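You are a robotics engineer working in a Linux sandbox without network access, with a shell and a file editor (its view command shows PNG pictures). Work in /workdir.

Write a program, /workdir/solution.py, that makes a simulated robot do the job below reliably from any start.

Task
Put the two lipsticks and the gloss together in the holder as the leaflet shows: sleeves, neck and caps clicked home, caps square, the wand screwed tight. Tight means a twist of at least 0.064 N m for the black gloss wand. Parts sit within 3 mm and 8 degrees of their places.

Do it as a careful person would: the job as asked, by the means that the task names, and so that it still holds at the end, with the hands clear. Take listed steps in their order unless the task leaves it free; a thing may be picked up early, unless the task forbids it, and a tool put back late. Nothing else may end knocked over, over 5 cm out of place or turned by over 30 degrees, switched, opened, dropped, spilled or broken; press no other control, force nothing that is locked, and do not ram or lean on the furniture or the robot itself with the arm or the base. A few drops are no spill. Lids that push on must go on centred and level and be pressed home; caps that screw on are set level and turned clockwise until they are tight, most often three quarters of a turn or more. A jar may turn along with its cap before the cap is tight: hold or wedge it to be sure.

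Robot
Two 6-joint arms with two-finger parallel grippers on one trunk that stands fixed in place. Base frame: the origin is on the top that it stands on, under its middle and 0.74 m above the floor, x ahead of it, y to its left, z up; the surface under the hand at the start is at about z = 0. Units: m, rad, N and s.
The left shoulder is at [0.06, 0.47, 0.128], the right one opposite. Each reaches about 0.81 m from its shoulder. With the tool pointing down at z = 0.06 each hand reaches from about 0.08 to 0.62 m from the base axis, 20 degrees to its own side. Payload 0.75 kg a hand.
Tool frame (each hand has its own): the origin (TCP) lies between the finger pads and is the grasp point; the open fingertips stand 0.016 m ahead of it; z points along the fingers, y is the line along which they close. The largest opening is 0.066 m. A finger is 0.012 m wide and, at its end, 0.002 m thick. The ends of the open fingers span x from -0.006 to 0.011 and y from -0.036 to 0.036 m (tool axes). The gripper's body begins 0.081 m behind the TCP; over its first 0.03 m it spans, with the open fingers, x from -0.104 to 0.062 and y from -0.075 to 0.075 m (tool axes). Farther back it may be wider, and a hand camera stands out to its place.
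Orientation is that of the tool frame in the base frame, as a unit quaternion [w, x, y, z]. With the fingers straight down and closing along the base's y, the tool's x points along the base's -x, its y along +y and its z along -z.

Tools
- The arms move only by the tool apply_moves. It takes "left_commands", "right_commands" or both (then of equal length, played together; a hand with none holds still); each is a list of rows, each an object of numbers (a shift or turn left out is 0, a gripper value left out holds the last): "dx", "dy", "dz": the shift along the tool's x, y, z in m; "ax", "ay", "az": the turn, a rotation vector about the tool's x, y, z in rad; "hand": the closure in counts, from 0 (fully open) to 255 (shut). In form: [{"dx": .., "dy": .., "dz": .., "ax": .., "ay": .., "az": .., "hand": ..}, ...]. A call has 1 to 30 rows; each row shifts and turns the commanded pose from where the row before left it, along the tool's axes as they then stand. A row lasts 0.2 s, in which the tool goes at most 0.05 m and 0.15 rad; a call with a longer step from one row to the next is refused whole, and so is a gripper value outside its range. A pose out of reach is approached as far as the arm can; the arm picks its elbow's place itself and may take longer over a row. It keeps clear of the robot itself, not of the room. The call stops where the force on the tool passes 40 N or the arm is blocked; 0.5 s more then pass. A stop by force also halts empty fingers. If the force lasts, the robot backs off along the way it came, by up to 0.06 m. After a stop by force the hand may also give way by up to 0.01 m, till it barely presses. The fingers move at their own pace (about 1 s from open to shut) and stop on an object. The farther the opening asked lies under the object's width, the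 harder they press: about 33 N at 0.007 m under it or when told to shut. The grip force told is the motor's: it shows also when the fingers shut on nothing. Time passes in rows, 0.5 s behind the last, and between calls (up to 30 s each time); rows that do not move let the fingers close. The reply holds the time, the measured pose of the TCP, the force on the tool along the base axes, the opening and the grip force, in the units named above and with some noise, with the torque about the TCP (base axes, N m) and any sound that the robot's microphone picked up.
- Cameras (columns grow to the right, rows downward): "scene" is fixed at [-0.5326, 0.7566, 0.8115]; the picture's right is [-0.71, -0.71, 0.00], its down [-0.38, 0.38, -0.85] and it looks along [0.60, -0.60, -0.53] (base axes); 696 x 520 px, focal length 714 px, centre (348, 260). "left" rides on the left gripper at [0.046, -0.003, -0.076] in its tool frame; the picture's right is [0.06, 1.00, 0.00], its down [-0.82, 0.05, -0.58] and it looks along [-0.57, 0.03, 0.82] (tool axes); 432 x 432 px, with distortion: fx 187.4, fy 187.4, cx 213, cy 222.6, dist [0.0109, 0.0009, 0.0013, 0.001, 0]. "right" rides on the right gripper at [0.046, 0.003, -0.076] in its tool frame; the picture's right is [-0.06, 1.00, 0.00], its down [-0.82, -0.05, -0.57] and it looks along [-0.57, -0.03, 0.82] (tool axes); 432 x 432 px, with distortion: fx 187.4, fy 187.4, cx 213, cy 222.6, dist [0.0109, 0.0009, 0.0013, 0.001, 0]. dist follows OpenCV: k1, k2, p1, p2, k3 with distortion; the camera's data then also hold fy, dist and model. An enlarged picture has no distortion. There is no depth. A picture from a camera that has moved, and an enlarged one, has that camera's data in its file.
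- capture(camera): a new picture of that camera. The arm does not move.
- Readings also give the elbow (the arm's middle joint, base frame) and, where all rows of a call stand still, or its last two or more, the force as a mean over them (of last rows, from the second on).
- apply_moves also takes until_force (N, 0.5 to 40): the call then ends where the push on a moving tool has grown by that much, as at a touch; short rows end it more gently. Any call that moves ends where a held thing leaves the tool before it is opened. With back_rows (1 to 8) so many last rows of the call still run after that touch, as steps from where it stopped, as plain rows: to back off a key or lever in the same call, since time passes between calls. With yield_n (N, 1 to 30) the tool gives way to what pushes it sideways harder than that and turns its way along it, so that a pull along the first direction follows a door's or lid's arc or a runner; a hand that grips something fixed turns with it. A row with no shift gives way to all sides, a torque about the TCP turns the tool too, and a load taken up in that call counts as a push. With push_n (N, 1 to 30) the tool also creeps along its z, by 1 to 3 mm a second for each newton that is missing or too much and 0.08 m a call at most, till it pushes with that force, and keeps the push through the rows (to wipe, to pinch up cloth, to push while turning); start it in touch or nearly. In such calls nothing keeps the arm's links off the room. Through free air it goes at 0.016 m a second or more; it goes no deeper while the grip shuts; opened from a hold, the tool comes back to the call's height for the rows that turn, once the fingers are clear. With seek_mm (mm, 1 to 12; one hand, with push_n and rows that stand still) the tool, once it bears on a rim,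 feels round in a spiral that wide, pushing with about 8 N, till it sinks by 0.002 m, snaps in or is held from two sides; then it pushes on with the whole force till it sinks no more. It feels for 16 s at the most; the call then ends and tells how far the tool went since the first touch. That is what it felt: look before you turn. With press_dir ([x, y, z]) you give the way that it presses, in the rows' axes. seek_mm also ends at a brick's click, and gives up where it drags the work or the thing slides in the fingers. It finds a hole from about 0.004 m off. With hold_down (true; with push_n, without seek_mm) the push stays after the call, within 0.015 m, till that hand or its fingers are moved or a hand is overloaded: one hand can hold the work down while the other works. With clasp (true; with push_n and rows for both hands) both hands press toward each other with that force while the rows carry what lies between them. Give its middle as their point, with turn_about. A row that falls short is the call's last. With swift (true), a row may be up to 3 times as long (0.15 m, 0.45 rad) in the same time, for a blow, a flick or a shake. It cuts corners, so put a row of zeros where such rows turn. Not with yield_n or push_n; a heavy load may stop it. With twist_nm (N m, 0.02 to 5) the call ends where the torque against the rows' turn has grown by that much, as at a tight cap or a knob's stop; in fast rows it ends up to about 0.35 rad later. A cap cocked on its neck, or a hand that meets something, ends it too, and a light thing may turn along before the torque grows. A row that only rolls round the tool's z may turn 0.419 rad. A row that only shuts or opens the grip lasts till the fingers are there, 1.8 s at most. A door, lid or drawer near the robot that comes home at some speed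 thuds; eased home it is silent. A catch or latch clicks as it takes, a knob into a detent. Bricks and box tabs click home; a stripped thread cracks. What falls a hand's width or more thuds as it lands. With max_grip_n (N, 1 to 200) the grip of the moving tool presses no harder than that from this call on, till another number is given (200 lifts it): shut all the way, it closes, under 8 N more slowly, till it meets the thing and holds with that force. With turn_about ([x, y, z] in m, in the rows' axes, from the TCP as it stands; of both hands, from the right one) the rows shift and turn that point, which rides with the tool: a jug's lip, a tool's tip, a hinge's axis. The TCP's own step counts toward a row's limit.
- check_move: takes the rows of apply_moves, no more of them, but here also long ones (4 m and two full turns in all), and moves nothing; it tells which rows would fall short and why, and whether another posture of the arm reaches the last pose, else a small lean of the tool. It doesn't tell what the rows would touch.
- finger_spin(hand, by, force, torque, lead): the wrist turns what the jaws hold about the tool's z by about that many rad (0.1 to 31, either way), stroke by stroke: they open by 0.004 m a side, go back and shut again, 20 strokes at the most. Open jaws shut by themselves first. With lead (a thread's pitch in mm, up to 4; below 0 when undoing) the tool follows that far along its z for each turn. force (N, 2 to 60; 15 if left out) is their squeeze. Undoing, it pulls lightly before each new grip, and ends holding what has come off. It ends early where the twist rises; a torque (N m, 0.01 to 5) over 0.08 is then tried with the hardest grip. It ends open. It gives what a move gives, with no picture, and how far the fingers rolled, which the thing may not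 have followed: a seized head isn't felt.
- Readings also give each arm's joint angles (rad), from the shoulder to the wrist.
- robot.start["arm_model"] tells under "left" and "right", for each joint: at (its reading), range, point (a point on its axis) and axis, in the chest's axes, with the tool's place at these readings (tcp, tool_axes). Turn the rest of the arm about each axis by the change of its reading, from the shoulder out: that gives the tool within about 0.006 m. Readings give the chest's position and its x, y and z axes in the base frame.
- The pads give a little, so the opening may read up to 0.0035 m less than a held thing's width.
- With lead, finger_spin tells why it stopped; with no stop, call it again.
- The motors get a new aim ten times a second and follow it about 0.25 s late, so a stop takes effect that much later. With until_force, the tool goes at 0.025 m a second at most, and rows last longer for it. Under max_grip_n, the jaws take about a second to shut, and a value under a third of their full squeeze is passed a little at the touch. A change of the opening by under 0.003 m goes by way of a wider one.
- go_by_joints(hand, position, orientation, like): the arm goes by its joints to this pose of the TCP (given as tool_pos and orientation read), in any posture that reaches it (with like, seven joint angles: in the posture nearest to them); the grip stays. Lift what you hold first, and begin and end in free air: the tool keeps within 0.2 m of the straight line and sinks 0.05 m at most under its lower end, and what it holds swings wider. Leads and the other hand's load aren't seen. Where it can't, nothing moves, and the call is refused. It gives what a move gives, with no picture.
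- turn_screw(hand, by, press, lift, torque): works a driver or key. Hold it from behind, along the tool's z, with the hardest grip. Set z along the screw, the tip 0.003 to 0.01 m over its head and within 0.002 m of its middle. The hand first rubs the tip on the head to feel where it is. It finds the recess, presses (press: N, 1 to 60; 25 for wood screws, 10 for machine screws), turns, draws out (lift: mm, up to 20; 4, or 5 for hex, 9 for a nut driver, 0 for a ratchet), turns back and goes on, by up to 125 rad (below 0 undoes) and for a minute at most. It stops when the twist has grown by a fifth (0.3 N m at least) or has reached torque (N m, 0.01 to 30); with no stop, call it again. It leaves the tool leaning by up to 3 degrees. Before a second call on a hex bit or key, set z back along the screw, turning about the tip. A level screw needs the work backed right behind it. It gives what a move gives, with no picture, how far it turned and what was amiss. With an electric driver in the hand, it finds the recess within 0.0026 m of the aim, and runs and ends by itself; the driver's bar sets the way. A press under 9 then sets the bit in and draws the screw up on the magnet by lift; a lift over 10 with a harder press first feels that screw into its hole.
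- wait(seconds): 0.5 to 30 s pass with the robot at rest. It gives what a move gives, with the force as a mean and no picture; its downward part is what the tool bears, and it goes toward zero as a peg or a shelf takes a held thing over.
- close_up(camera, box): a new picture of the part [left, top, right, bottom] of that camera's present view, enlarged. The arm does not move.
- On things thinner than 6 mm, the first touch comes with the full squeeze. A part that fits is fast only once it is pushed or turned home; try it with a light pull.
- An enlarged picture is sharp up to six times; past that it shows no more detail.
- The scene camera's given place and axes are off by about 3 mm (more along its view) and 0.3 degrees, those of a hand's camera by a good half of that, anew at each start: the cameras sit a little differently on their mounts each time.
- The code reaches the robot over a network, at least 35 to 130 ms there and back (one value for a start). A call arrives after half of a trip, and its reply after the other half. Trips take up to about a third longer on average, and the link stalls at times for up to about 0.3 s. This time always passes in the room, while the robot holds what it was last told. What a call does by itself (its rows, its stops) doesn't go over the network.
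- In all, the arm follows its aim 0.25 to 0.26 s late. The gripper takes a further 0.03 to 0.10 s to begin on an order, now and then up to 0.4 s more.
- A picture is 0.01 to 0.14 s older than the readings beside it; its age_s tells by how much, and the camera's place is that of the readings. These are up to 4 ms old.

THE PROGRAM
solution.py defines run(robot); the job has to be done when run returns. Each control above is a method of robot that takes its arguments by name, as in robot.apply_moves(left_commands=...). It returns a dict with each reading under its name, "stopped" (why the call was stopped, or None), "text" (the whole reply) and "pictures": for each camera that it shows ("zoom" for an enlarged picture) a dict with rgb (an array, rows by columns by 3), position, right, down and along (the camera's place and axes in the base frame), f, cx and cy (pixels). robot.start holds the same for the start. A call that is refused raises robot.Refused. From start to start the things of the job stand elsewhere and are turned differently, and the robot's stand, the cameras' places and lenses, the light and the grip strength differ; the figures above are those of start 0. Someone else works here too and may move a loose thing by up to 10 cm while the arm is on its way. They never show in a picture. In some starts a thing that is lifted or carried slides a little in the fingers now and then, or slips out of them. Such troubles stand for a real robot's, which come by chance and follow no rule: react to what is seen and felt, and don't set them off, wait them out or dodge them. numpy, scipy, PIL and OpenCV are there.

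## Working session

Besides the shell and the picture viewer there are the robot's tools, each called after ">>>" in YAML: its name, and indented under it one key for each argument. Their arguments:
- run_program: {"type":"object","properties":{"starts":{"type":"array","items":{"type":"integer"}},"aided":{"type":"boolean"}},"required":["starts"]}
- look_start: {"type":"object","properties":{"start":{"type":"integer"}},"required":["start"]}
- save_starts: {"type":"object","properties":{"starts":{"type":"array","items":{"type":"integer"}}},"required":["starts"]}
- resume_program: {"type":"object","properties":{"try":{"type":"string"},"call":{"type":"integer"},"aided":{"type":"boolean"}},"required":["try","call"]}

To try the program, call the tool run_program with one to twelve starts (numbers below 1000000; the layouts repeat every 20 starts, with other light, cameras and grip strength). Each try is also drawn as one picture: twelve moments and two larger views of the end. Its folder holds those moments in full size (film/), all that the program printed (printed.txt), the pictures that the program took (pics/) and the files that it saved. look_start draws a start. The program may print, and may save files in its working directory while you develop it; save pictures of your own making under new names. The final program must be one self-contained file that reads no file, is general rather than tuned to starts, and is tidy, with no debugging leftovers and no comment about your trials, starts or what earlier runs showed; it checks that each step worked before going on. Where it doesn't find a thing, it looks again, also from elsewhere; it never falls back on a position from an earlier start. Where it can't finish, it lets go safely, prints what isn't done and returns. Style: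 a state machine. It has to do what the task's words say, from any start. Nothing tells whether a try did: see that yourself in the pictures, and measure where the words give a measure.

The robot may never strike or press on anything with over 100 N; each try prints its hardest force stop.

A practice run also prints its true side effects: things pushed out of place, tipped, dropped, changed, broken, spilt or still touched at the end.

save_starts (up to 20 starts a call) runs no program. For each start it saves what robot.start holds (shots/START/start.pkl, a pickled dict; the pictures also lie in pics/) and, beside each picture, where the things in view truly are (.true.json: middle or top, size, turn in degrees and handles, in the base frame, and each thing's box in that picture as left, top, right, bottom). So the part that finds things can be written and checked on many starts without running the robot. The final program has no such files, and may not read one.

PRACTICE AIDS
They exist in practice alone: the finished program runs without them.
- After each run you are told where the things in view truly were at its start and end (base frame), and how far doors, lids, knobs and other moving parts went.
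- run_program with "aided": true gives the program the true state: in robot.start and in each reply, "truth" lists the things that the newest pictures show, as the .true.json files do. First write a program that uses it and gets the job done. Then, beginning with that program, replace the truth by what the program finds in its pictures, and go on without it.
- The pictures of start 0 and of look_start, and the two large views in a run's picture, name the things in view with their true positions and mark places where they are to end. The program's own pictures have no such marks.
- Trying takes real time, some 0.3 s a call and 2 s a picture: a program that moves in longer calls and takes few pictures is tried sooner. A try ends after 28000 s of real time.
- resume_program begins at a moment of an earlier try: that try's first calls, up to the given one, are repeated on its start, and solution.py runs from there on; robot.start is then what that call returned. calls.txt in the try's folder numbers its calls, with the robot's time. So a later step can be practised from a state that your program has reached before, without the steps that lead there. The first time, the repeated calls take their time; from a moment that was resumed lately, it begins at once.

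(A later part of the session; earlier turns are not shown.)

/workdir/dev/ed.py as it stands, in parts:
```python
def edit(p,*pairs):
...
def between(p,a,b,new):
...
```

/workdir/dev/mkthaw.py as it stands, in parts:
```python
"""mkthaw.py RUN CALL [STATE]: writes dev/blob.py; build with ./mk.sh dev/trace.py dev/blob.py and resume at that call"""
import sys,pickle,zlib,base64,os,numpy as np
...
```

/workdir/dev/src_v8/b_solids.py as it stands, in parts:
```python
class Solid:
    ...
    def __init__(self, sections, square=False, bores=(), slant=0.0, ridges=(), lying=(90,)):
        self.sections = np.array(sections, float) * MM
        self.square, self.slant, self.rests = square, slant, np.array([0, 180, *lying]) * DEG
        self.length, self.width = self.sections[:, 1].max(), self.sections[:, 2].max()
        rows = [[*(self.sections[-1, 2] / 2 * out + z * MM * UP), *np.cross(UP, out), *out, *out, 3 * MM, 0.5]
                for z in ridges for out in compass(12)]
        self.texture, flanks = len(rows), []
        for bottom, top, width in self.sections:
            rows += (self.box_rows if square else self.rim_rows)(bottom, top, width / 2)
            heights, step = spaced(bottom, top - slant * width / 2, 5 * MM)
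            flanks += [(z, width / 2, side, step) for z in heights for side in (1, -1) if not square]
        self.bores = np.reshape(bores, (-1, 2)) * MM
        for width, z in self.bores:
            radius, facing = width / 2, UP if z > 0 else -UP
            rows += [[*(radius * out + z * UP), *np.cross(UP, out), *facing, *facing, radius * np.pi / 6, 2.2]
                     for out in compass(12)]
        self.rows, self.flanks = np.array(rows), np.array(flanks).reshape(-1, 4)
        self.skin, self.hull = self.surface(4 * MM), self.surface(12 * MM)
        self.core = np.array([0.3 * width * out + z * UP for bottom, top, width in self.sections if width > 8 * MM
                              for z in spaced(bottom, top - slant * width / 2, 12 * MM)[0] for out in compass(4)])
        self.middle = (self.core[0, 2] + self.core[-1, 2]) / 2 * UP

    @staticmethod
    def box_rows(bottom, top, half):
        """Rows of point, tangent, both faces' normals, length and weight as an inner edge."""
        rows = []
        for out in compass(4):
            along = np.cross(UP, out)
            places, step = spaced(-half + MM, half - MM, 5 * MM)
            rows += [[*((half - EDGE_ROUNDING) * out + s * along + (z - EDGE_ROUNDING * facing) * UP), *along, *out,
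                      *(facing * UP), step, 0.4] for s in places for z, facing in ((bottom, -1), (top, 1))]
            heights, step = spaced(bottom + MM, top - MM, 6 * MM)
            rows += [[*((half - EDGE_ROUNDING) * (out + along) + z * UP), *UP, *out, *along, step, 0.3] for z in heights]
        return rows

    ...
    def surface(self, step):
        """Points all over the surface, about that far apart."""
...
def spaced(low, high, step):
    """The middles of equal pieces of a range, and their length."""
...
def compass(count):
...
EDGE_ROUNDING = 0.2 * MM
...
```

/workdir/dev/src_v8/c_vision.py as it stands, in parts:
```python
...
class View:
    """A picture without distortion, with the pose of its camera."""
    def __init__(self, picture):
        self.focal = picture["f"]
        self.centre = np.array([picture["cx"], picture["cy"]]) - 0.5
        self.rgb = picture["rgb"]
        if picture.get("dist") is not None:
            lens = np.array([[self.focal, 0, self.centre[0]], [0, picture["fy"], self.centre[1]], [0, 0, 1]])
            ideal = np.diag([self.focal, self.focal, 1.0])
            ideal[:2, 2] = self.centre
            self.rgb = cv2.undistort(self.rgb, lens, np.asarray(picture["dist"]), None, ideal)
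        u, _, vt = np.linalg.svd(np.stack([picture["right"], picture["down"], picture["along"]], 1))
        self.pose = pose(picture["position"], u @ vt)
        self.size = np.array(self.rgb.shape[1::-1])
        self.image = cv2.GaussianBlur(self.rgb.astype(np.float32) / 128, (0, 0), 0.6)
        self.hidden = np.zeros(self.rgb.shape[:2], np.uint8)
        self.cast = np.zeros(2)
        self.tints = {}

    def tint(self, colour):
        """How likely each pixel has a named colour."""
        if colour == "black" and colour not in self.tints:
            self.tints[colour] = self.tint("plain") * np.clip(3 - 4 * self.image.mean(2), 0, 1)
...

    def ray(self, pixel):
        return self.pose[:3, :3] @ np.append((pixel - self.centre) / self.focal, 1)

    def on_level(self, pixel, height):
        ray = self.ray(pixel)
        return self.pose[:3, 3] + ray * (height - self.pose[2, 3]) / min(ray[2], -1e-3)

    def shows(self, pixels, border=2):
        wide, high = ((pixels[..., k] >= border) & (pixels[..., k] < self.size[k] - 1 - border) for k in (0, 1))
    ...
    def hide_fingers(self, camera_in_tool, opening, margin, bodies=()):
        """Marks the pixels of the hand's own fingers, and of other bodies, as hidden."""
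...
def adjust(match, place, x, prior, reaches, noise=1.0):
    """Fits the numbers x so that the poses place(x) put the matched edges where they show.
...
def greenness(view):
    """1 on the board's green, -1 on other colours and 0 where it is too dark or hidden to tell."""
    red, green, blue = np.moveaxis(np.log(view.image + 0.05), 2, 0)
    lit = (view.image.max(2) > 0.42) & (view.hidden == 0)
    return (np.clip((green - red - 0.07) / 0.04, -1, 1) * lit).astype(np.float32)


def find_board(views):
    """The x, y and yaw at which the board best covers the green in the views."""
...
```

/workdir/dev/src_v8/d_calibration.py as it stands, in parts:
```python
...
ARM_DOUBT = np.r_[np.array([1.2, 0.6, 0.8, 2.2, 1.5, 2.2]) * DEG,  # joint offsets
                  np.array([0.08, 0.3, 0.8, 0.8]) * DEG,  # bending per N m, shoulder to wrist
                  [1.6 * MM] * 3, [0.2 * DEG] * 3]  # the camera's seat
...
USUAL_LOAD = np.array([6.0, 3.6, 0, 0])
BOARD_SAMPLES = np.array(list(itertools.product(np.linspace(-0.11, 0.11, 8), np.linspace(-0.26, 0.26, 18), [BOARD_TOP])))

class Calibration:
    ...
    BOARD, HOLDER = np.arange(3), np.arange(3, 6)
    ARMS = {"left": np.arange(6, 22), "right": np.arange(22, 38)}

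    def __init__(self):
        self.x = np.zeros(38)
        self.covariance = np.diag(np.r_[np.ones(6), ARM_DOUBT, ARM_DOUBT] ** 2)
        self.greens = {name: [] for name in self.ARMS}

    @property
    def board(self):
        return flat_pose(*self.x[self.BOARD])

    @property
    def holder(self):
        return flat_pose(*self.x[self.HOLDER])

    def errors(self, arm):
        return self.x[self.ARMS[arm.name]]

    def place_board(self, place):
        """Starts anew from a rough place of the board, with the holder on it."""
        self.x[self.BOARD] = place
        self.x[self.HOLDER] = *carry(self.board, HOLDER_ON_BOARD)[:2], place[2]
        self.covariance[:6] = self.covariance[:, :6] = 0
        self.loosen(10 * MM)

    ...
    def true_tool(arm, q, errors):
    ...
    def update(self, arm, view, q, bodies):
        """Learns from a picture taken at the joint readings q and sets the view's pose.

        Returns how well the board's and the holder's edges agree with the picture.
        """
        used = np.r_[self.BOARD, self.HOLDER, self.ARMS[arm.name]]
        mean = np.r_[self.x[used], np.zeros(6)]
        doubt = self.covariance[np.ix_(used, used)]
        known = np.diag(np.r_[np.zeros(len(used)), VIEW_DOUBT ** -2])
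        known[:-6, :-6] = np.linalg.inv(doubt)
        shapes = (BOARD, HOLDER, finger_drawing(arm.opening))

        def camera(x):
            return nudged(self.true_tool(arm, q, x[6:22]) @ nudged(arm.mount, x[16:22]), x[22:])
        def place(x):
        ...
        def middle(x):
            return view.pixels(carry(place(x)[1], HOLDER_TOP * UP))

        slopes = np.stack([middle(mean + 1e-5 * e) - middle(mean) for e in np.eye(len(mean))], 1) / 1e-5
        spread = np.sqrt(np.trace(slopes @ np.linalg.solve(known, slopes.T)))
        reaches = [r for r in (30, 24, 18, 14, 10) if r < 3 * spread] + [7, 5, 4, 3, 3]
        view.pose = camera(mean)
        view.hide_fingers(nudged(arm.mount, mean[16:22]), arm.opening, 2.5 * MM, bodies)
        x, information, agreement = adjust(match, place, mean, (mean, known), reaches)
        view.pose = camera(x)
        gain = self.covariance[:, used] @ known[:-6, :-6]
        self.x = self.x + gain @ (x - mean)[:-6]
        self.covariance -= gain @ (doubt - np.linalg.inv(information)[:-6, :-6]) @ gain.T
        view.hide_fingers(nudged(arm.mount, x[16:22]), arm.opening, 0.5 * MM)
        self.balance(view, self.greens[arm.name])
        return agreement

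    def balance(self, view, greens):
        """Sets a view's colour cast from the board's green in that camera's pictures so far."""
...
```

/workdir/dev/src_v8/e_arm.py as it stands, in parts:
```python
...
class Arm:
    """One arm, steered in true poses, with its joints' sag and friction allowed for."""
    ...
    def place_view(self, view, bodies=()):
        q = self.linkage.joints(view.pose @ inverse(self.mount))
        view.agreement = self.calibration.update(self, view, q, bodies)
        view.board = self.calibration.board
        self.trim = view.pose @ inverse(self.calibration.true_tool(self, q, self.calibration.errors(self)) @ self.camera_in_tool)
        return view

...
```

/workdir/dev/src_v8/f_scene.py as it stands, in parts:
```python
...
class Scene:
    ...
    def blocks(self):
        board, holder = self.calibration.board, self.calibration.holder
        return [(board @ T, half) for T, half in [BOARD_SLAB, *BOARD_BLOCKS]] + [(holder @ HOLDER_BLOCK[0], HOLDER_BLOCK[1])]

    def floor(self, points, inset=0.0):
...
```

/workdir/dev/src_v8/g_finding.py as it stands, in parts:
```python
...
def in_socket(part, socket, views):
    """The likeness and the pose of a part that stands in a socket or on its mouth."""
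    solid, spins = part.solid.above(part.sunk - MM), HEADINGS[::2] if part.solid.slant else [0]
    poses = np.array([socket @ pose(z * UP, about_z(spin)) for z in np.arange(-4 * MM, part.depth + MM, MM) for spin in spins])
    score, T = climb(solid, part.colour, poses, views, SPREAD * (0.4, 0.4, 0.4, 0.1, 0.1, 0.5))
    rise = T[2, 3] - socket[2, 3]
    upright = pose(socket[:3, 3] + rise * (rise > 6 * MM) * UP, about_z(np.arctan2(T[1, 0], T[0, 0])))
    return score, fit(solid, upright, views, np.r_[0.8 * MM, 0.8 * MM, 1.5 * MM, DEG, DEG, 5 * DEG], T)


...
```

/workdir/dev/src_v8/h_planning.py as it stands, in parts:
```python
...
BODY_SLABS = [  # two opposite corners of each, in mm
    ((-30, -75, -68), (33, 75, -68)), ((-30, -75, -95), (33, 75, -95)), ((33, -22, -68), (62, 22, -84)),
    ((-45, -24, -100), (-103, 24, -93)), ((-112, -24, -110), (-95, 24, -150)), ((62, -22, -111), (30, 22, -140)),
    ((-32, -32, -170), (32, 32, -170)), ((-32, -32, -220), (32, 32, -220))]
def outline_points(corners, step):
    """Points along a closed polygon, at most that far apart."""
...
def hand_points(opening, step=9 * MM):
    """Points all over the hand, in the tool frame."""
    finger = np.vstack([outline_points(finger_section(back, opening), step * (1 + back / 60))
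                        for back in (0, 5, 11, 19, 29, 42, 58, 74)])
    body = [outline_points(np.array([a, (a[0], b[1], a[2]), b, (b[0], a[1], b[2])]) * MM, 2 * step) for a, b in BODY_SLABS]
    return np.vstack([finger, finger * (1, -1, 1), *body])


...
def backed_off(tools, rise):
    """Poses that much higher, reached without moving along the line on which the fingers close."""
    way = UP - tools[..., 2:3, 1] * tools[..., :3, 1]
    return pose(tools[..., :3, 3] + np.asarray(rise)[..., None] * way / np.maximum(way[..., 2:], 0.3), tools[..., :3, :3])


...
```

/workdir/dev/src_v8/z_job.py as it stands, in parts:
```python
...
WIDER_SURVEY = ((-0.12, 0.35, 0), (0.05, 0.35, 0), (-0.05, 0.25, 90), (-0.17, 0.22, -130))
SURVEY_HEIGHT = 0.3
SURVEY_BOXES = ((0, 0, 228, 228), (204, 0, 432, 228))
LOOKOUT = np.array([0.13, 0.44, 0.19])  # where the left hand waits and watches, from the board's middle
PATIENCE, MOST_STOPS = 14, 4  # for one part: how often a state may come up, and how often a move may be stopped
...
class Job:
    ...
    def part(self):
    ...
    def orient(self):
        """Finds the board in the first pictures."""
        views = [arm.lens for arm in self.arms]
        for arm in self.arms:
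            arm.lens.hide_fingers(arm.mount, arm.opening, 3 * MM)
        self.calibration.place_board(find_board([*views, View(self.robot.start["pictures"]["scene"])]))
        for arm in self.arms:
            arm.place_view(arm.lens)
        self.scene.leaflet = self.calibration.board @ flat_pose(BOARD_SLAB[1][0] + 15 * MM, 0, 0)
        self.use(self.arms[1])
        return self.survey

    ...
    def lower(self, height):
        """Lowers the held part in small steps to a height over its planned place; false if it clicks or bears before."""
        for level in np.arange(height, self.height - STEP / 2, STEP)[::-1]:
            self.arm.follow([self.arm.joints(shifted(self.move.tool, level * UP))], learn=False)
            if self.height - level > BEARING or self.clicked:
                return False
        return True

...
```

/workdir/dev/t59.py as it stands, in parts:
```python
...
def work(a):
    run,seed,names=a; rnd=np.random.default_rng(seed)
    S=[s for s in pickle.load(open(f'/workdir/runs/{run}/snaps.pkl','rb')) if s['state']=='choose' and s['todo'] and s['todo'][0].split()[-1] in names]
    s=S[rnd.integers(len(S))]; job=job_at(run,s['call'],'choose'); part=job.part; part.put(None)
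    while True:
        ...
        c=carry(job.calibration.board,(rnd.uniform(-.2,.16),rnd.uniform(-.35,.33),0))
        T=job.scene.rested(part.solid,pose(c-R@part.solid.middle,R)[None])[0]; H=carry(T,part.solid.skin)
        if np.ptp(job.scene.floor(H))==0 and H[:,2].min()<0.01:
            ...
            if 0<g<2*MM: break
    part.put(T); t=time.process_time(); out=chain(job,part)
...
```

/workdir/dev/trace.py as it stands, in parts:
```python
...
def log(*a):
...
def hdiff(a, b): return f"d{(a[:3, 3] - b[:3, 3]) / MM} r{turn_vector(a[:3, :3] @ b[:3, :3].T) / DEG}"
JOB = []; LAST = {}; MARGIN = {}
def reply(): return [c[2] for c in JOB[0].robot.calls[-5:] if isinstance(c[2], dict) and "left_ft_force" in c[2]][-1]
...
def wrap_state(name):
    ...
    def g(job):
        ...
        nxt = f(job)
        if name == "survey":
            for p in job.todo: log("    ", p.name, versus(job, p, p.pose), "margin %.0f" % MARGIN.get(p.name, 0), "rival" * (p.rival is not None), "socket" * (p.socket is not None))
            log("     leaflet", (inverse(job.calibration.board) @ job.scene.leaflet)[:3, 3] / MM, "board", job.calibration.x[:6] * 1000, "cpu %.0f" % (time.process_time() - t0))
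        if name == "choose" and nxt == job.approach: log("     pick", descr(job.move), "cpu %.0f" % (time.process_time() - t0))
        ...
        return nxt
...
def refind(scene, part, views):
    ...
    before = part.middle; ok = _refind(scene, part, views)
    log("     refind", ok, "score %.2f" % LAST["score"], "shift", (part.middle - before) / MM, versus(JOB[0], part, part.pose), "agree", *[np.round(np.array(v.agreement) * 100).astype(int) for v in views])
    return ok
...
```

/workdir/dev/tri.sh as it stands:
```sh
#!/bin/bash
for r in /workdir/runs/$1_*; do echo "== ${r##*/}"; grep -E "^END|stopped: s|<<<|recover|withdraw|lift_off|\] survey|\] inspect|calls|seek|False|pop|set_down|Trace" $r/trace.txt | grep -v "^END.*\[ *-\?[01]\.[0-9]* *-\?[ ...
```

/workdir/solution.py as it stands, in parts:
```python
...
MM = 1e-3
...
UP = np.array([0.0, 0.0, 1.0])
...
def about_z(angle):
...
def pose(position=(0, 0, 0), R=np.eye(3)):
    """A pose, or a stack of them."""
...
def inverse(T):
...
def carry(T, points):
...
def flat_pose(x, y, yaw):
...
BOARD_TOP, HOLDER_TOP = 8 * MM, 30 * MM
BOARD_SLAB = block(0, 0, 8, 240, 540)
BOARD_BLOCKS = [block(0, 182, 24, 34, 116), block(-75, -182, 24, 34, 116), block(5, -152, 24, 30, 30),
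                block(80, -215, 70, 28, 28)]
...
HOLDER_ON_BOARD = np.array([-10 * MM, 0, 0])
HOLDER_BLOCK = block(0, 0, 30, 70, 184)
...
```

View /tmp/a.png

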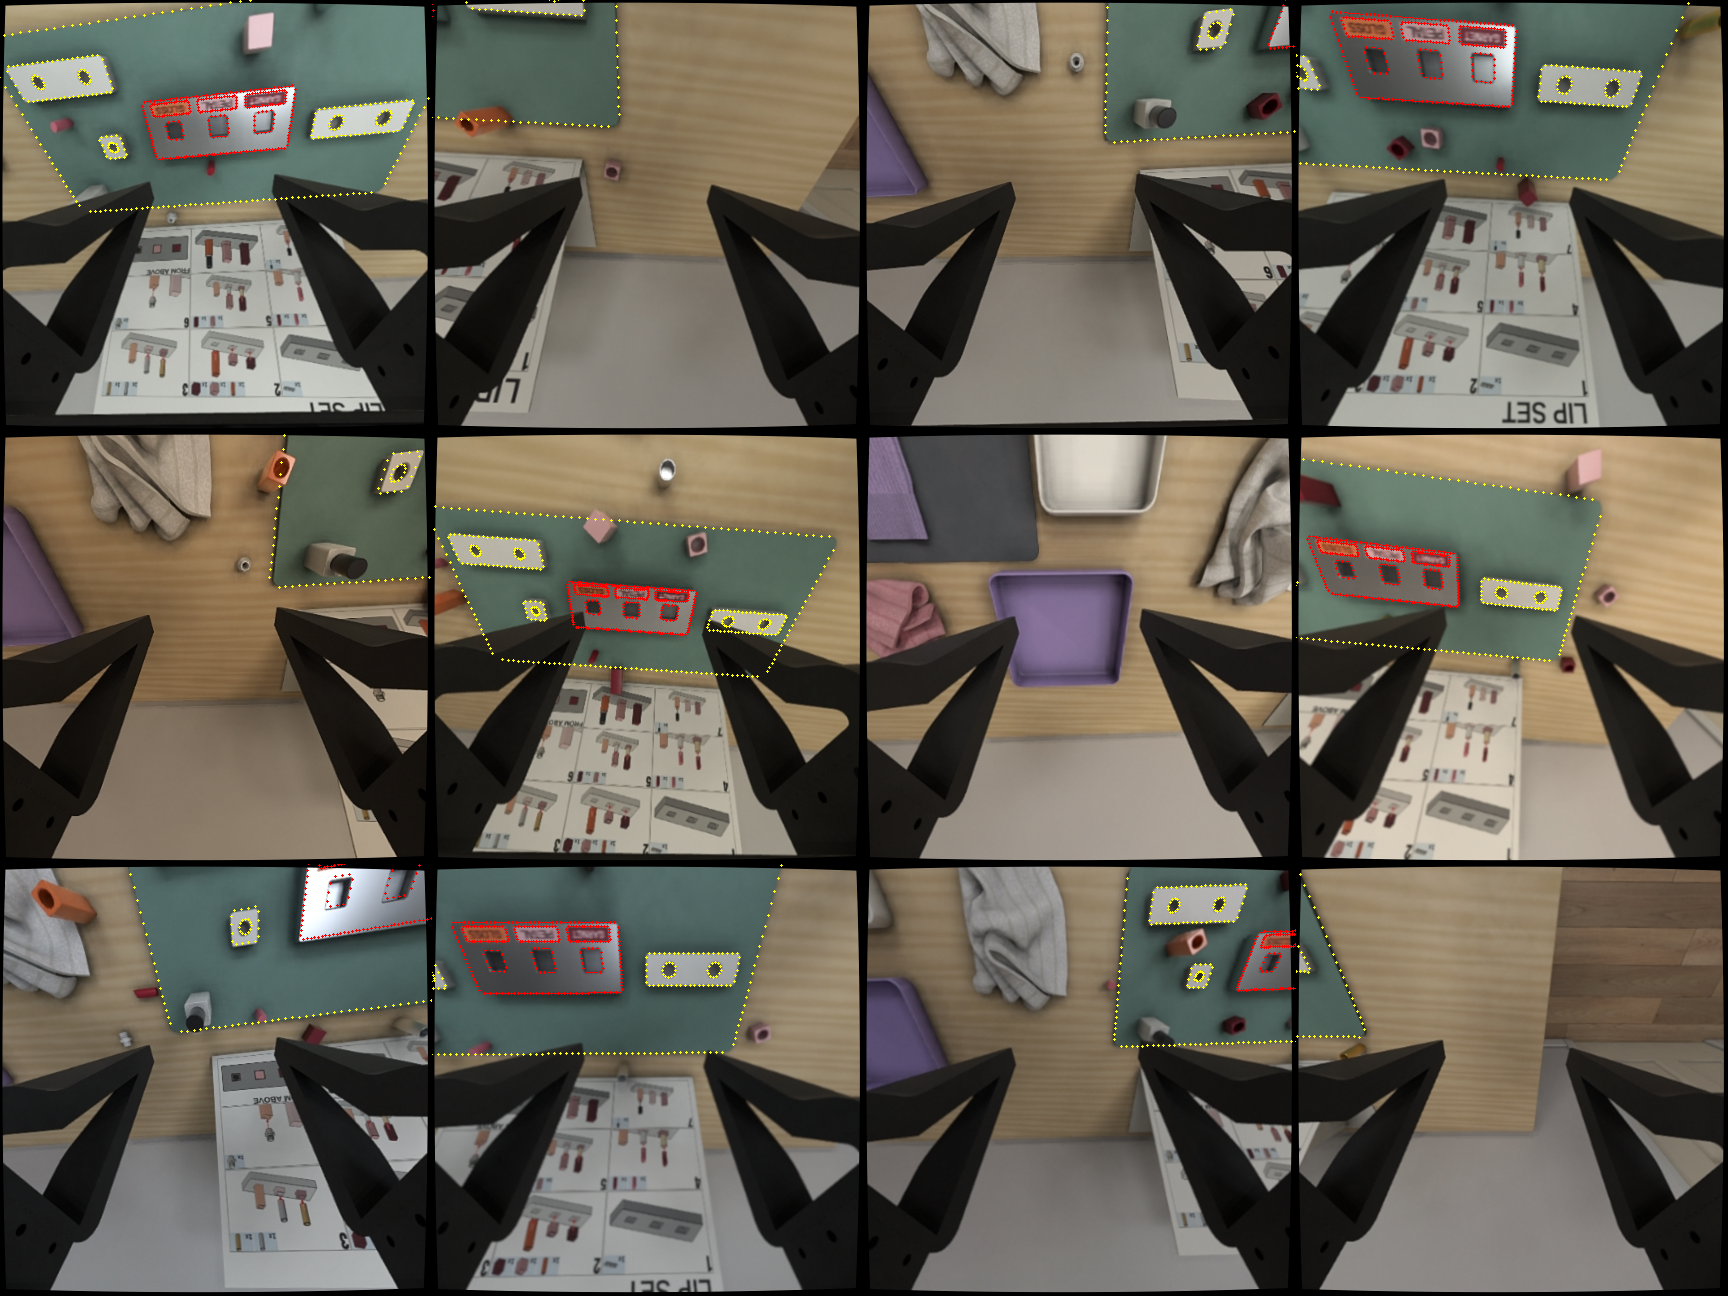

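```bash
cd /workdir/dev; python3 - <<'E'
from ed import *
edit('b_solids.py',
("        self.skin, self.hull = self.surface(4 * MM), self.surface(12 * MM)\n","        self.hull = self.surface(12 * MM)\n"),
("""        rows = []
        for out in compass(4):
            along = np.cross(UP, out)
            places, step = spaced(-half + MM, half - MM, 5 * MM)
            rows += [[*((half - EDGE_ROUNDING) * out + s * along + (z - EDGE_ROUNDING * facing) * UP), *along, *out,
                      *(facing * UP), step, 0.4] for s in places for z, facing in ((bottom, -1), (top, 1))]
            heights, step = spaced(bottom + MM, top - MM, 6 * MM)
            rows += [[*((half - EDGE_ROUNDING) * (out + along) + z * UP), *UP, *out, *along, step, 0.3] for z in heights]
""","""        rows, edge = [], half - EDGE_ROUNDING
        for out in compass(4):
            along = np.cross(UP, out)
            places, step = spaced(-half + MM, half - MM, 5 * MM)
            rows += [[*(edge * out + s * along + (z - EDGE_ROUNDING * facing) * UP), *along, *out, *(facing * UP),
                      step, 0.4] for s in places for z, facing in ((bottom, -1), (top, 1))]
            heights, step = spaced(bottom + MM, top - MM, 6 * MM)
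            rows += [[*(edge * (out + along) + z * UP), *UP, *out, *along, step, 0.3] for z in heights]
"""))
edit('c_vision.py',
("""    def ray(self, pixel):
        return self.pose[:3, :3] @ np.append((pixel - self.centre) / self.focal, 1)

    def on_level(self, pixel, height):
        ray = self.ray(pixel)
        return self.pose[:3, 3] + ray * (height - self.pose[2, 3]) / min(ray[2], -1e-3)

""",""),
("    red, green, blue = np.moveaxis","    red, green, _ = np.moveaxis"),
("""        self.tints = {}

    def tint""","""        self.tints = {}
        self.board = None  # the board's pose as it was reckoned when this view was placed
        self.agreement = 0.0  # the share of the board's edges that then lay where they should

    def tint"""))
between('d_calibration.py',"BOARD_SAMPLES =","    @property\n    def board(self)",'''BOARD_DOUBT = np.array([10 * MM, 10 * MM, 0.04])  # of its x, y and yaw as its colour tells them
BOARD_SAMPLES = np.array([(x, y, BOARD_TOP) for x in np.linspace(-0.11, 0.11, 8) for y in np.linspace(-0.26, 0.26, 18)])


class Calibration:
    """A running estimate of the board's and the holder's places and of both arms' errors."""

    BOARD, HOLDER = np.arange(3), np.arange(3, 6)
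    ARMS = {"left": np.arange(6, 22), "right": np.arange(22, 38)}

    def __init__(self):
        self.begin(np.zeros(3))

    def begin(self, place):
        """Starts anew from a rough x, y and yaw of the board, with the holder on it."""
        self.x = np.r_[place, carry(flat_pose(*place), HOLDER_ON_BOARD)[:2], place[2], np.zeros(2 * len(ARM_DOUBT))]
        self.covariance = np.diag(np.r_[np.zeros(6), ARM_DOUBT, ARM_DOUBT] ** 2)
        self.covariance[:6, :6] = np.kron([[1, 1], [1, 1.001]], np.diag(BOARD_DOUBT ** 2))
        self.greens = {name: [] for name in self.ARMS}

''')
between('d_calibration.py',"    def place_board(","    @staticmethod\n    def true_tool","")
edit('d_calibration.py',
('''        """Learns from a picture taken at the joint readings q and sets the view's pose.

        Returns how well the board's and the holder's edges agree with the picture.
        """
''','''        """Learns from a picture taken at the joint readings q, and sets the view's pose."""
'''),
("        x, information, agreement = adjust(","        x, information, agreements = adjust("),
("""        self.balance(view, self.greens[arm.name])
        return agreement
""","""        view.board, view.agreement = self.board, agreements[0]
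        self.balance(view, self.greens[arm.name])
"""))
edit('e_arm.py',
("""        view.agreement = self.calibration.update(self, view, q, bodies)
        view.board = self.calibration.board
        self.trim = view.pose @ inverse(self.calibration.true_tool(self, q, self.calibration.errors(self)) @ self.camera_in_tool)
""","""        self.calibration.update(self, view, q, bodies)
        tool = self.calibration.true_tool(self, q, self.calibration.errors(self))
        self.trim = view.pose @ inverse(tool @ self.camera_in_tool)
"""))
edit('f_scene.py',
("""        board, holder = self.calibration.board, self.calibration.holder
        return [(board @ T, half) for T, half in [BOARD_SLAB, *BOARD_BLOCKS]] + [(holder @ HOLDER_BLOCK[0], HOLDER_BLOCK[1])]
""","""        board, holder = self.calibration.board, (self.calibration.holder @ HOLDER_BLOCK[0], HOLDER_BLOCK[1])
        return [(board @ T, half) for T, half in [BOARD_SLAB, *BOARD_BLOCKS]] + [holder]
"""))
edit('g_finding.py',
("""    poses = np.array([socket @ pose(z * UP, about_z(spin)) for z in np.arange(-4 * MM, part.depth + MM, MM) for spin in spins])
""","""    rises = np.arange(-4 * MM, part.depth + MM, MM)
    poses = np.array([socket @ pose(z * UP, about_z(spin)) for z in rises for spin in spins])
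"""))
edit('h_planning.py',
("""    body = [outline_points(np.array([a, (a[0], b[1], a[2]), b, (b[0], a[1], b[2])]) * MM, 2 * step) for a, b in BODY_SLABS]
""","""    body = [outline_points(np.array([a, (a[0], b[1], a[2]), b, (b[0], a[1], b[2])]) * MM, 2 * step)
            for a, b in BODY_SLABS]
"""),
("""    return pose(tools[..., :3, 3] + np.asarray(rise)[..., None] * way / np.maximum(way[..., 2:], 0.3), tools[..., :3, :3])
""","""    shift = np.asarray(rise)[..., None] * way / np.maximum(way[..., 2:], 0.3)
    return pose(tools[..., :3, 3] + shift, tools[..., :3, :3])
"""))
edit('z_job.py',
('''"""Lowers the held part in small steps to a height over its planned place; false if it clicks or bears before."""''','''"""Lowers the held part stepwise to a height over its planned place; false if it clicks or bears before."""'''),
('''        """Finds the board in the first pictures."""
        views = [arm.lens for arm in self.arms]
        for arm in self.arms:
            arm.lens.hide_fingers(arm.mount, arm.opening, 3 * MM)
        self.calibration.place_board(find_board([*views, View(self.robot.start["pictures"]["scene"])]))
        for arm in self.arms:
            arm.place_view(arm.lens)
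''','''        """Finds the board from where the hands now are, and starts the calibration from it."""
        views = [View(self.robot.capture(camera=name)["pictures"][name]) for name in ("right", "left", "scene")]
        for arm, view in zip(self.arms, views):
            view.hide_fingers(arm.mount, arm.opening, 3 * MM)
        self.calibration.begin(find_board(views))
        for arm, view in zip(self.arms, views):
            arm.place_view(view)
'''),
('''        board = self.calibration.board
        for view in whole + enlarged:
''','''        if np.median([view.agreement for view in whole]) < LEAST_AGREEMENT:
            return self.orient
        board = self.calibration.board
        for view in whole + enlarged:
'''),
("SURVEY_HEIGHT = 0.3\n","SURVEY_HEIGHT = 0.3\nLEAST_AGREEMENT = 0.4  # of the board's edges in a survey; below it, the board is not where it was taken to be\n"))
edit('dev/trace.py',('''*[np.round(np.array(v.agreement) * 100).astype(int) for v in views])''','''*[round(v.agreement * 100) for v in views])'''),
('''        if name == "survey":
''','''        if name == "survey":
            log("     agreement", np.round(np.array(AGREE) * 100).astype(int), "False" * (nxt == job.orient)); AGREE.clear()
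'''),
('''JOB = []; LAST''','''AGREE = []
_photo = Arm.photograph
def photo(arm, bodies, *box):
    v = _photo(arm, bodies, *box)
    if not box and sys._getframe(1).f_code.co_name == "survey": AGREE.append(v.agreement)
    return v
Arm.photograph = photo
JOB = []; LAST'''))
E
sed -i 's/part.solid.skin/part.solid.surface(4*MM)/' t59.py; cd ..; cat src/d_calibration.py | sed -n 1,45p; ./mk.sh; awk 'length>120' solution.py; ./mk.sh dev/trace.py
```

```text
# ---------------------------------------------------------------------------- calibration

ARM_DOUBT = np.r_[np.array([1.2, 0.6, 0.8, 2.2, 1.5, 2.2]) * DEG,  # joint offsets
                  np.array([0.08, 0.3, 0.8, 0.8]) * DEG,  # bending per N m, shoulder to wrist
                  [1.6 * MM] * 3, [0.2 * DEG] * 3]  # the camera's seat
VIEW_DOUBT = np.r_[[0.35 * MM] * 3, [0.07 * DEG] * 3]
USUAL_LOAD = np.array([6.0, 3.6, 0, 0])
BOARD_DOUBT = np.array([10 * MM, 10 * MM, 0.04])  # of its x, y and yaw as its colour tells them
BOARD_SAMPLES = np.array([(x, y, BOARD_TOP) for x in np.linspace(-0.11, 0.11, 8) for y in np.linspace(-0.26, 0.26, 18)])


class Calibration:
    """A running estimate of the board's and the holder's places and of both arms' errors."""

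    BOARD, HOLDER = np.arange(3), np.arange(3, 6)
    ARMS = {"left": np.arange(6, 22), "right": np.arange(22, 38)}

    def __init__(self):
        self.begin(np.zeros(3))

    def begin(self, place):
        """Starts anew from a rough x, y and yaw of the board, with the holder on it."""
        self.x = np.r_[place, carry(flat_pose(*place), HOLDER_ON_BOARD)[:2], place[2], np.zeros(2 * len(ARM_DOUBT))]
        self.covariance = np.diag(np.r_[np.zeros(6), ARM_DOUBT, ARM_DOUBT] ** 2)
        self.covariance[:6, :6] = np.kron([[1, 1], [1, 1.001]], np.diag(BOARD_DOUBT ** 2))
        self.greens = {name: [] for name in self.ARMS}

    @property
    def board(self):
        return flat_pose(*self.x[self.BOARD])

    @property
    def holder(self):
        return flat_pose(*self.x[self.HOLDER])

    def errors(self, arm):
        return self.x[self.ARMS[arm.name]]

    @staticmethod
    def true_tool(arm, q, errors):
        bending = np.r_[0, errors[6:10] * (arm.linkage.weight(q)[1:5] - USUAL_LOAD), 0]
        return arm.linkage.tool(q + errors[:6] + bending)

2157 solution.py
2337 solution.py
```

>>> run_program:
  starts: [622,623,624,625,630,631]
  aided: true

```text
start 622: the program ran to its end; ended at 625 s after 486 calls; force stops 0; side effects: none; picture: runs/058_start622/film.png
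truly, at the start (base frame, m): garnet lipstick case middle [0.372, 0.2, 0.02], turned 31.0 degrees; garnet lipstick bullet middle [0.37, -0.122, 0.026], turned 139.0 degrees; petal lipstick case middle [0.127, -0.021, 0.012], turned -28.0 degrees; petal lipstick bullet middle [0.153, 0.103, 0.018], turned -139.0 degrees; coral gloss tube middle [0.438, -0.183, 0.033], turned -152.0 degrees; gold twist sleeve middle [0.386, 0.028, 0.032], turned 132.0 degrees; garnet lipstick cap middle [0.353, 0.107, 0.034], turned 89.0 degrees; silver twist sleeve middle [0.161, 0.231, 0.024], turned -112.0 degrees; petal lipstick cap middle [0.32, 0.252, 0.034], turned 81.0 degrees; white wiper neck middle [0.173, -0.062, 0.011], turned -179.0 degrees; black gloss wand middle [0.38, -0.225, 0.06], turned 90.0 degrees; steel lipstick holder middle [0.29, -0.01, 0.019], turned -90.0 degrees; green work board middle [0.3, -0.01, 0.035], turned -90.0 degrees; lip set leaflet middle [0.565, -0.01, 0.133], turned -90.0 degrees; white wash cloth middle [0.255, -0.442, 0.019]
truly, at the end (base frame, m): garnet lipstick case middle [0.29, 0.048, 0.03], turned 90.0 degrees; garnet lipstick bullet middle [0.29, 0.048, 0.07], turned 103.0 degrees; petal lipstick case middle [0.29, -0.01, 0.03], turned 0.0 degrees; coral gloss tube middle [0.29, -0.068, 0.051], turned 88.0 degrees; gold twist sleeve middle [0.29, 0.048, 0.048], turned 178.0 degrees; garnet lipstick cap middle [0.29, 0.048, 0.068], turned 180.0 degrees; petal lipstick cap middle [0.29, -0.01, 0.068], turned 90.0 degrees; black gloss wand middle [0.29, -0.068, 0.078], turned -37.0 degrees; white wash cloth middle [0.255, -0.442, 0.019]; lilac tray middle [0.39, -0.705, 0.018], turned -90.0 degrees
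The set is together.

start 623: the program ran to its end; ended at 728 s after 541 calls; force stops 0; side effects: none; picture: runs/058_start623/film.png
truly, at the start (base frame, m): garnet lipstick case middle [0.167, 0.066, 0.016], turned 151.0 degrees; garnet lipstick bullet middle [0.397, -0.188, 0.026], turned -90.0 degrees; petal lipstick case middle [0.394, -0.012, 0.02], turned 147.0 degrees; petal lipstick bullet middle [0.15, 0.153, 0.006], turned 90.0 degrees; coral gloss tube middle [0.375, -0.316, 0.01], turned -179.0 degrees; gold twist sleeve middle [0.34, 0.214, 0.032], turned 8.0 degrees; garnet lipstick cap middle [0.243, 0.219, 0.034], turned -154.0 degrees; silver twist sleeve middle [0.443, -0.068, 0.024], turned 40.0 degrees; petal lipstick cap middle [0.13, 0.24, 0.026], turned 42.0 degrees; white wiper neck middle [0.206, 0.131, 0.019], turned 92.0 degrees; black gloss wand middle [0.38, -0.225, 0.06], turned 90.0 degrees; steel lipstick holder middle [0.29, -0.01, 0.019], turned -90.0 degrees; green work board middle [0.3, -0.01, 0.035], turned -90.0 degrees; lip set leaflet middle [0.565, -0.01, 0.133], turned -90.0 degrees; white wash cloth middle [0.255, -0.442, 0.019]
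truly, at the end (base frame, m): garnet lipstick case middle [0.29, 0.048, 0.03], turned -180.0 degrees; garnet lipstick bullet middle [0.29, 0.048, 0.07], turned 63.0 degrees; petal lipstick case middle [0.29, -0.01, 0.03], turned 0.0 degrees; coral gloss tube middle [0.29, -0.068, 0.051], turned -2.0 degrees; gold twist sleeve middle [0.29, 0.048, 0.048], turned 41.0 degrees; garnet lipstick cap middle [0.29, 0.048, 0.068], turned -90.0 degrees; silver twist sleeve middle [0.29, -0.01, 0.048], turned -39.0 degrees; petal lipstick cap middle [0.29, -0.01, 0.068], turned 90.0 degrees; white wiper neck middle [0.29, -0.068, 0.087], turned 18.0 degrees; black gloss wand middle [0.29, -0.068, 0.078], turned -30.0 degrees; white wash cloth middle [0.255, -0.442, 0.019]
The set is together.

start 624: the program ran to its end; ended at 768 s after 566 calls; force stops 0; side effects: none; picture: runs/058_start624/film.png
truly, at the start (base frame, m): garnet lipstick case middle [0.188, -0.183, 0.02], turned -128.0 degrees; garnet lipstick bullet middle [0.322, -0.354, 0.018], turned -170.0 degrees; petal lipstick case middle [0.396, 0.235, 0.011], turned -9.0 degrees; petal lipstick bullet middle [0.371, -0.065, 0.026], turned -130.0 degrees; coral gloss tube middle [0.438, -0.043, 0.033], turned 136.0 degrees; gold twist sleeve middle [0.366, 0.027, 0.032], turned 17.0 degrees; garnet lipstick cap middle [0.036, 0.105, 0.026], turned 106.0 degrees; silver twist sleeve middle [0.148, 0.098, 0.024], turned 22.0 degrees; petal lipstick cap middle [0.356, -0.018, 0.034], turned 155.0 degrees; white wiper neck middle [0.146, 0.025, 0.011], turned -112.0 degrees; black gloss wand middle [0.38, -0.275, 0.06], turned 90.0 degrees; steel lipstick holder middle [0.29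, -0.06, 0.019], turned -90.0 degrees; green work board middle [0.3, -0.06, 0.035], turned -90.0 degrees; lip set leaflet middle [0.566, -0.064, 0.133], turned -90.0 degrees; white wash cloth middle [0.255, -0.492, 0.019]
truly, at the end (base frame, m): garnet lipstick case middle [0.29, -0.002, 0.03], turned 90.0 degrees; petal lipstick case middle [0.29, -0.06, 0.03], turned 90.0 degrees; petal lipstick bullet middle [0.29, -0.059, 0.07], turned 175.0 degrees; coral gloss tube middle [0.29, -0.118, 0.051], turned 88.0 degrees; gold twist sleeve middle [0.29, -0.002, 0.048], turned 58.0 degrees; garnet lipstick cap middle [0.29, -0.002, 0.068], turned -180.0 degrees; silver twist sleeve middle [0.29, -0.06, 0.048], turned -49.0 degrees; petal lipstick cap middle [0.29, -0.06, 0.068], turned 90.0 degrees; white wiper neck middle [0.29, -0.118, 0.087], turned 59.0 degrees; black gloss wand middle [0.29, -0.118, 0.078], turned -40.0 degrees; white wash cloth middle [0.255, -0.492, 0.019]; lilac tray middle [0.39, -0.755, 0.018], turned -90.0 degrees
The set is together.

start 625: the program ran to its end; ended at 678 s after 544 calls; force stops 0; side effects: none; picture: runs/058_start625/film.png
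truly, at the start (base frame, m): garnet lipstick case middle [0.16, 0.273, 0.012], turned 120.0 degrees; garnet lipstick bullet middle [0.345, -0.025, 0.026], turned -169.0 degrees; petal lipstick case middle [0.48, 0.248, 0.012], turned -12.0 degrees; petal lipstick bullet middle [0.27, -0.218, 0.026], turned -44.0 degrees; coral gloss tube middle [0.414, 0.102, 0.041], turned -47.0 degrees; gold twist sleeve middle [0.139, -0.034, 0.024], turned -171.0 degrees; garnet lipstick cap middle [0.261, 0.299, 0.011], turned 15.0 degrees; silver twist sleeve middle [0.188, 0.103, 0.032], turned -110.0 degrees; petal lipstick cap middle [0.21, 0.034, 0.034], turned -90.0 degrees; white wiper neck middle [0.441, -0.11, 0.011], turned -128.0 degrees; black gloss wand middle [0.38, -0.225, 0.06], turned 90.0 degrees; steel lipstick holder middle [0.29, -0.01, 0.019], turned -90.0 degrees; green work board middle [0.3, -0.01, 0.035], turned -90.0 degrees; lip set leaflet middle [0.565, -0.01, 0.133], turned -90.0 degrees
truly, at the end (base frame, m): garnet lipstick case middle [0.29, 0.048, 0.03], turned -180.0 degrees; garnet lipstick bullet middle [0.291, 0.047, 0.07], turned -123.0 degrees; petal lipstick case middle [0.29, -0.01, 0.03], turned 90.0 degrees; coral gloss tube middle [0.29, -0.068, 0.051], turned -92.0 degrees; garnet lipstick cap middle [0.29, 0.048, 0.068], turned 180.0 degrees; petal lipstick cap middle [0.29, -0.01, 0.068], turned 179.0 degrees; white wiper neck middle [0.29, -0.068, 0.087], turned 4.0 degrees; black gloss wand middle [0.29, -0.068, 0.078], turned -27.0 degrees; white wash cloth middle [0.255, -0.442, 0.019]; lilac tray middle [0.39, -0.705, 0.018], turned -90.0 degrees
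The set is together.

start 630: the program ran to its end; ended at 666 s after 532 calls; force stops 0; side effects: none; picture: runs/058_start630/film.png
truly, at the start (base frame, m): garnet lipstick case middle [0.472, 0.279, 0.012], turned -175.0 degrees; garnet lipstick bullet middle [0.482, -0.048, 0.018], turned 113.0 degrees; petal lipstick case middle [0.339, 0.302, 0.012], turned 52.0 degrees; petal lipstick bullet middle [0.192, -0.186, 0.018], turned -33.0 degrees; coral gloss tube middle [0.486, -0.253, 0.033], turned 106.0 degrees; gold twist sleeve middle [0.415, -0.038, 0.032], turned 28.0 degrees; garnet lipstick cap middle [0.261, -0.075, 0.034], turned 99.0 degrees; silver twist sleeve middle [0.482, 0.181, 0.024], turned 74.0 degrees; petal lipstick cap middle [0.214, 0.22, 0.026], turned -69.0 degrees; white wiper neck middle [0.491, -0.146, 0.011], turned -144.0 degrees; black gloss wand middle [0.43, -0.225, 0.06], turned 90.0 degrees; steel lipstick holder middle [0.34, -0.01, 0.019], turned -90.0 degrees; green work board middle [0.35, -0.01, 0.035], turned -90.0 degrees; lip set leaflet middle [0.615, -0.01, 0.133], turned -90.0 degrees; white wash cloth middle [0.305, -0.442, 0.019]
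truly, at the end (base frame, m): garnet lipstick case middle [0.34, 0.048, 0.03], turned -180.0 degrees; petal lipstick case middle [0.34, -0.01, 0.03], turned 90.0 degrees; coral gloss tube middle [0.34, -0.068, 0.051], turned 88.0 degrees; gold twist sleeve middle [0.34, 0.048, 0.048], turned 11.0 degrees; garnet lipstick cap middle [0.34, 0.048, 0.068], turned -180.0 degrees; silver twist sleeve middle [0.34, -0.01, 0.048], turned 113.0 degrees; petal lipstick cap middle [0.34, -0.01, 0.068], turned 0.0 degrees; black gloss wand middle [0.34, -0.068, 0.078], turned -30.0 degrees; white wash cloth middle [0.305, -0.442, 0.019]; lilac tray middle [0.44, -0.705, 0.018], turned -90.0 degrees
The set is together.

start 631: the program ran to its end; ended at 631 s after 496 calls; force stops 0; side effects: none; picture: runs/058_start631/film.png
truly, at the start (base frame, m): garnet lipstick case middle [0.304, 0.147, 0.02], turned 122.0 degrees; garnet lipstick bullet middle [0.267, -0.002, 0.026], turned 125.0 degrees; petal lipstick case middle [0.13, -0.053, 0.012], turned 163.0 degrees; petal lipstick bullet middle [0.284, 0.036, 0.026], turned -163.0 degrees; coral gloss tube middle [0.499, -0.345, 0.033], turned -154.0 degrees; gold twist sleeve middle [0.468, 0.008, 0.032], turned 39.0 degrees; garnet lipstick cap middle [0.468, 0.226, 0.026], turned 133.0 degrees; silver twist sleeve middle [0.337, 0.237, 0.024], turned -149.0 degrees; petal lipstick cap middle [0.299, 0.076, 0.034], turned -137.0 degrees; white wiper neck middle [0.217, -0.126, 0.011], turned -152.0 degrees; steel lipstick holder middle [0.34, -0.06, 0.019], turned -90.0 degrees; green work board middle [0.35, -0.06, 0.035], turned -90.0 degrees; lip set leaflet middle [0.598, 0.043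, 0.133], turned -91.0 degrees; white wash cloth middle [0.305, -0.492, 0.019]
truly, at the end (base frame, m): garnet lipstick case middle [0.34, -0.002, 0.03], turned -180.0 degrees; garnet lipstick bullet middle [0.34, -0.001, 0.07], turned 65.0 degrees; petal lipstick case middle [0.34, -0.06, 0.03], turned 90.0 degrees; petal lipstick bullet middle [0.34, -0.06, 0.07], turned 140.0 degrees; coral gloss tube middle [0.34, -0.118, 0.051], turned 178.0 degrees; gold twist sleeve middle [0.34, -0.002, 0.048], turned 81.0 degrees; garnet lipstick cap middle [0.34, -0.002, 0.068], turned -180.0 degrees; silver twist sleeve middle [0.34, -0.06, 0.048], turned 36.0 degrees; petal lipstick cap middle [0.34, -0.06, 0.068], turned 179.0 degrees; white wiper neck middle [0.34, -0.118, 0.087], turned 71.0 degrees; black gloss wand middle [0.34, -0.118, 0.078], turned -1.0 degrees; white wash cloth middle [0.305, -0.492, 0.019]; lilac tray middle [0.44, -0.755, 0.018], turned -90.0 degrees; lip set leaflet middle [0.598, 0.043, 0.133], turned -91.0 degrees
The set is together.
```

```bash
cd /workdir; cat > dev/th.sh <<'E'
#!/bin/bash
for r in /workdir/runs/$1_*; do echo -n "${r##*_} "; grep thread $r/trace.txt | awk '{printf "%s ", $NF}'; grep -h "stroke" $r/trace.txt | awk '/twist/{printf "%s ", $6}'; grep agreement $r/trace.txt | cut -c15-70| tr '\n' ' '; echo; done
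E
chmod +x dev/th.sh; dev/th.sh 058; dev/tri.sh 058
```

```text
start622 305 305 False  [96 99 98 97 90 98 96 99 96 96]  
start623 312 312 False  [ 99 100  97  96  93  97  96  98  94  87]  
start624 261 261 False  [100 100  97  97  99  97  96  99  97  97]   [100 100 100  99 100 100 100 100  99 100]  
start625 329 329 False  [97 98 97 98 98 98 91 99 96 97]  
start630 349 350 False  [ 99 100  99  98  98  98  96 100  99  98]  
start631 288 288 False  [ 99  98  98  98  97  98  94 100  98  99]  
== 058_start622
END gloss wand [-0.3 -0.  -4. ] 0 -37.0
calls 486 cpu 123.271333938
== 058_start623
     seek -1 8 s [-0.5 -0.5 -0. ] 'went: [-0.0011, -0.0017, -0.0115]']
[109 t183] inspect gloss tube
     refind True score 0.82 shift [ 1.1 -1.7  0.7] [ 386.5 -315.9   10.9] tilt 90 | true tilt 90 err [ 1.4 -2.1  0.9] <<< agree 0
[112 t188] inspect gloss tube
[131 t232] set_down gloss tube
     refind True score 0.55 shift [ 1.   0.2 -0.8] [120.4 -98.5  32.2] tilt 0 | true tilt 0 err [-0.9 -2.7 -0.8] <<< yaw err 0 true 15.0 agree 0
     held [296.8  -7.5  72.6] tilt 1 | true tilt 1 err [ 1.5 -0.3 -3.4] <<<
[252 t374] inspect petal bullet
     refind True score 0.51 shift [-2.7  1.3  2.4] [156.5 155.5   8.1] tilt 90 | true tilt 90 err [-2.3  1.2  2.1] <<< agree 0
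     refind True score 0.50 shift [0.9 0.6 3.4] [159.9 154.7   8.8] tilt 90 | true tilt 90 err [1.1 0.4 2.8] <<< agree 0
END gloss wand [-0.1 -0.  -4. ] 0 -30.0
calls 541 cpu 136.850357601
== 058_start624
[76 t124] inspect petal case
[82 t137] inspect petal case
     refind False score -0.05 shift [-0.3 -3.7  1.1] [391.5 232.1  12.6] tilt 90 | true tilt 90 err [ 57.3 -61.7   1.6] <<< agree 30
[91 t155] survey petal case
[139 t216] inspect petal case
[145 t259] inspect petal case
     refind True score 0.43 shift [ 2.  -1.3  0.3] [336.5 292.4  11.6] tilt 90 | true tilt 90 err [ 2.2 -1.4  0.6] <<< agree 0
[162 t286] set_down petal case
END gloss wand [-0.3 -0.  -4. ] 0 -40.0
calls 566 cpu 190.620318617
== 058_start625
[219 t278] inspect petal bullet
[254 t321] inspect garnet cap
     refind True score 0.53 shift [1.3 2.1 0.5] [268.6 299.   11.7] tilt 90 | true tilt 90 err [1.6 2.  0.7] <<< agree 0
     refind True score 0.47 shift [2.7 0.5 2. ] [270.  297.4  13.1] tilt 90 | true tilt 90 err [3.1 0.3 2.1] <<< agree 15
[279 t372] set_down garnet cap
END gloss wand [-0.2 -0.1 -4. ] 0 -27.0
calls 544 cpu 123.775555269
== 058_start630
     seek -1 5 s [ 0.3 -0.2 -1.1] 'went: [-0.0004, 0.0005, -0.0106]']
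[239 t322] inspect petal bullet
END gloss wand [-0.2 -0.  -4. ] 0 -30.0
calls 532 cpu 125.41392905
== 058_start631
     seek -1 2 s [ 0.2  0.3 -0.4] 'went: [-0.0001, 0.0005, -0.01]']
   #101 apply_moves stopped: stopped in row 3 (right hand): the force on the tool changed by as much as was asked; the commanded pose now lies on the row's line, as far a
     seek -1 18 s [-0.1 -0.2 -0.4] ["right joints allow a turn about the tool's z of: [1.92, -4.014]"]
END gloss wand [-0.1  0.  -4. ] 0 -1.0
calls 496 cpu 120.236577117
```

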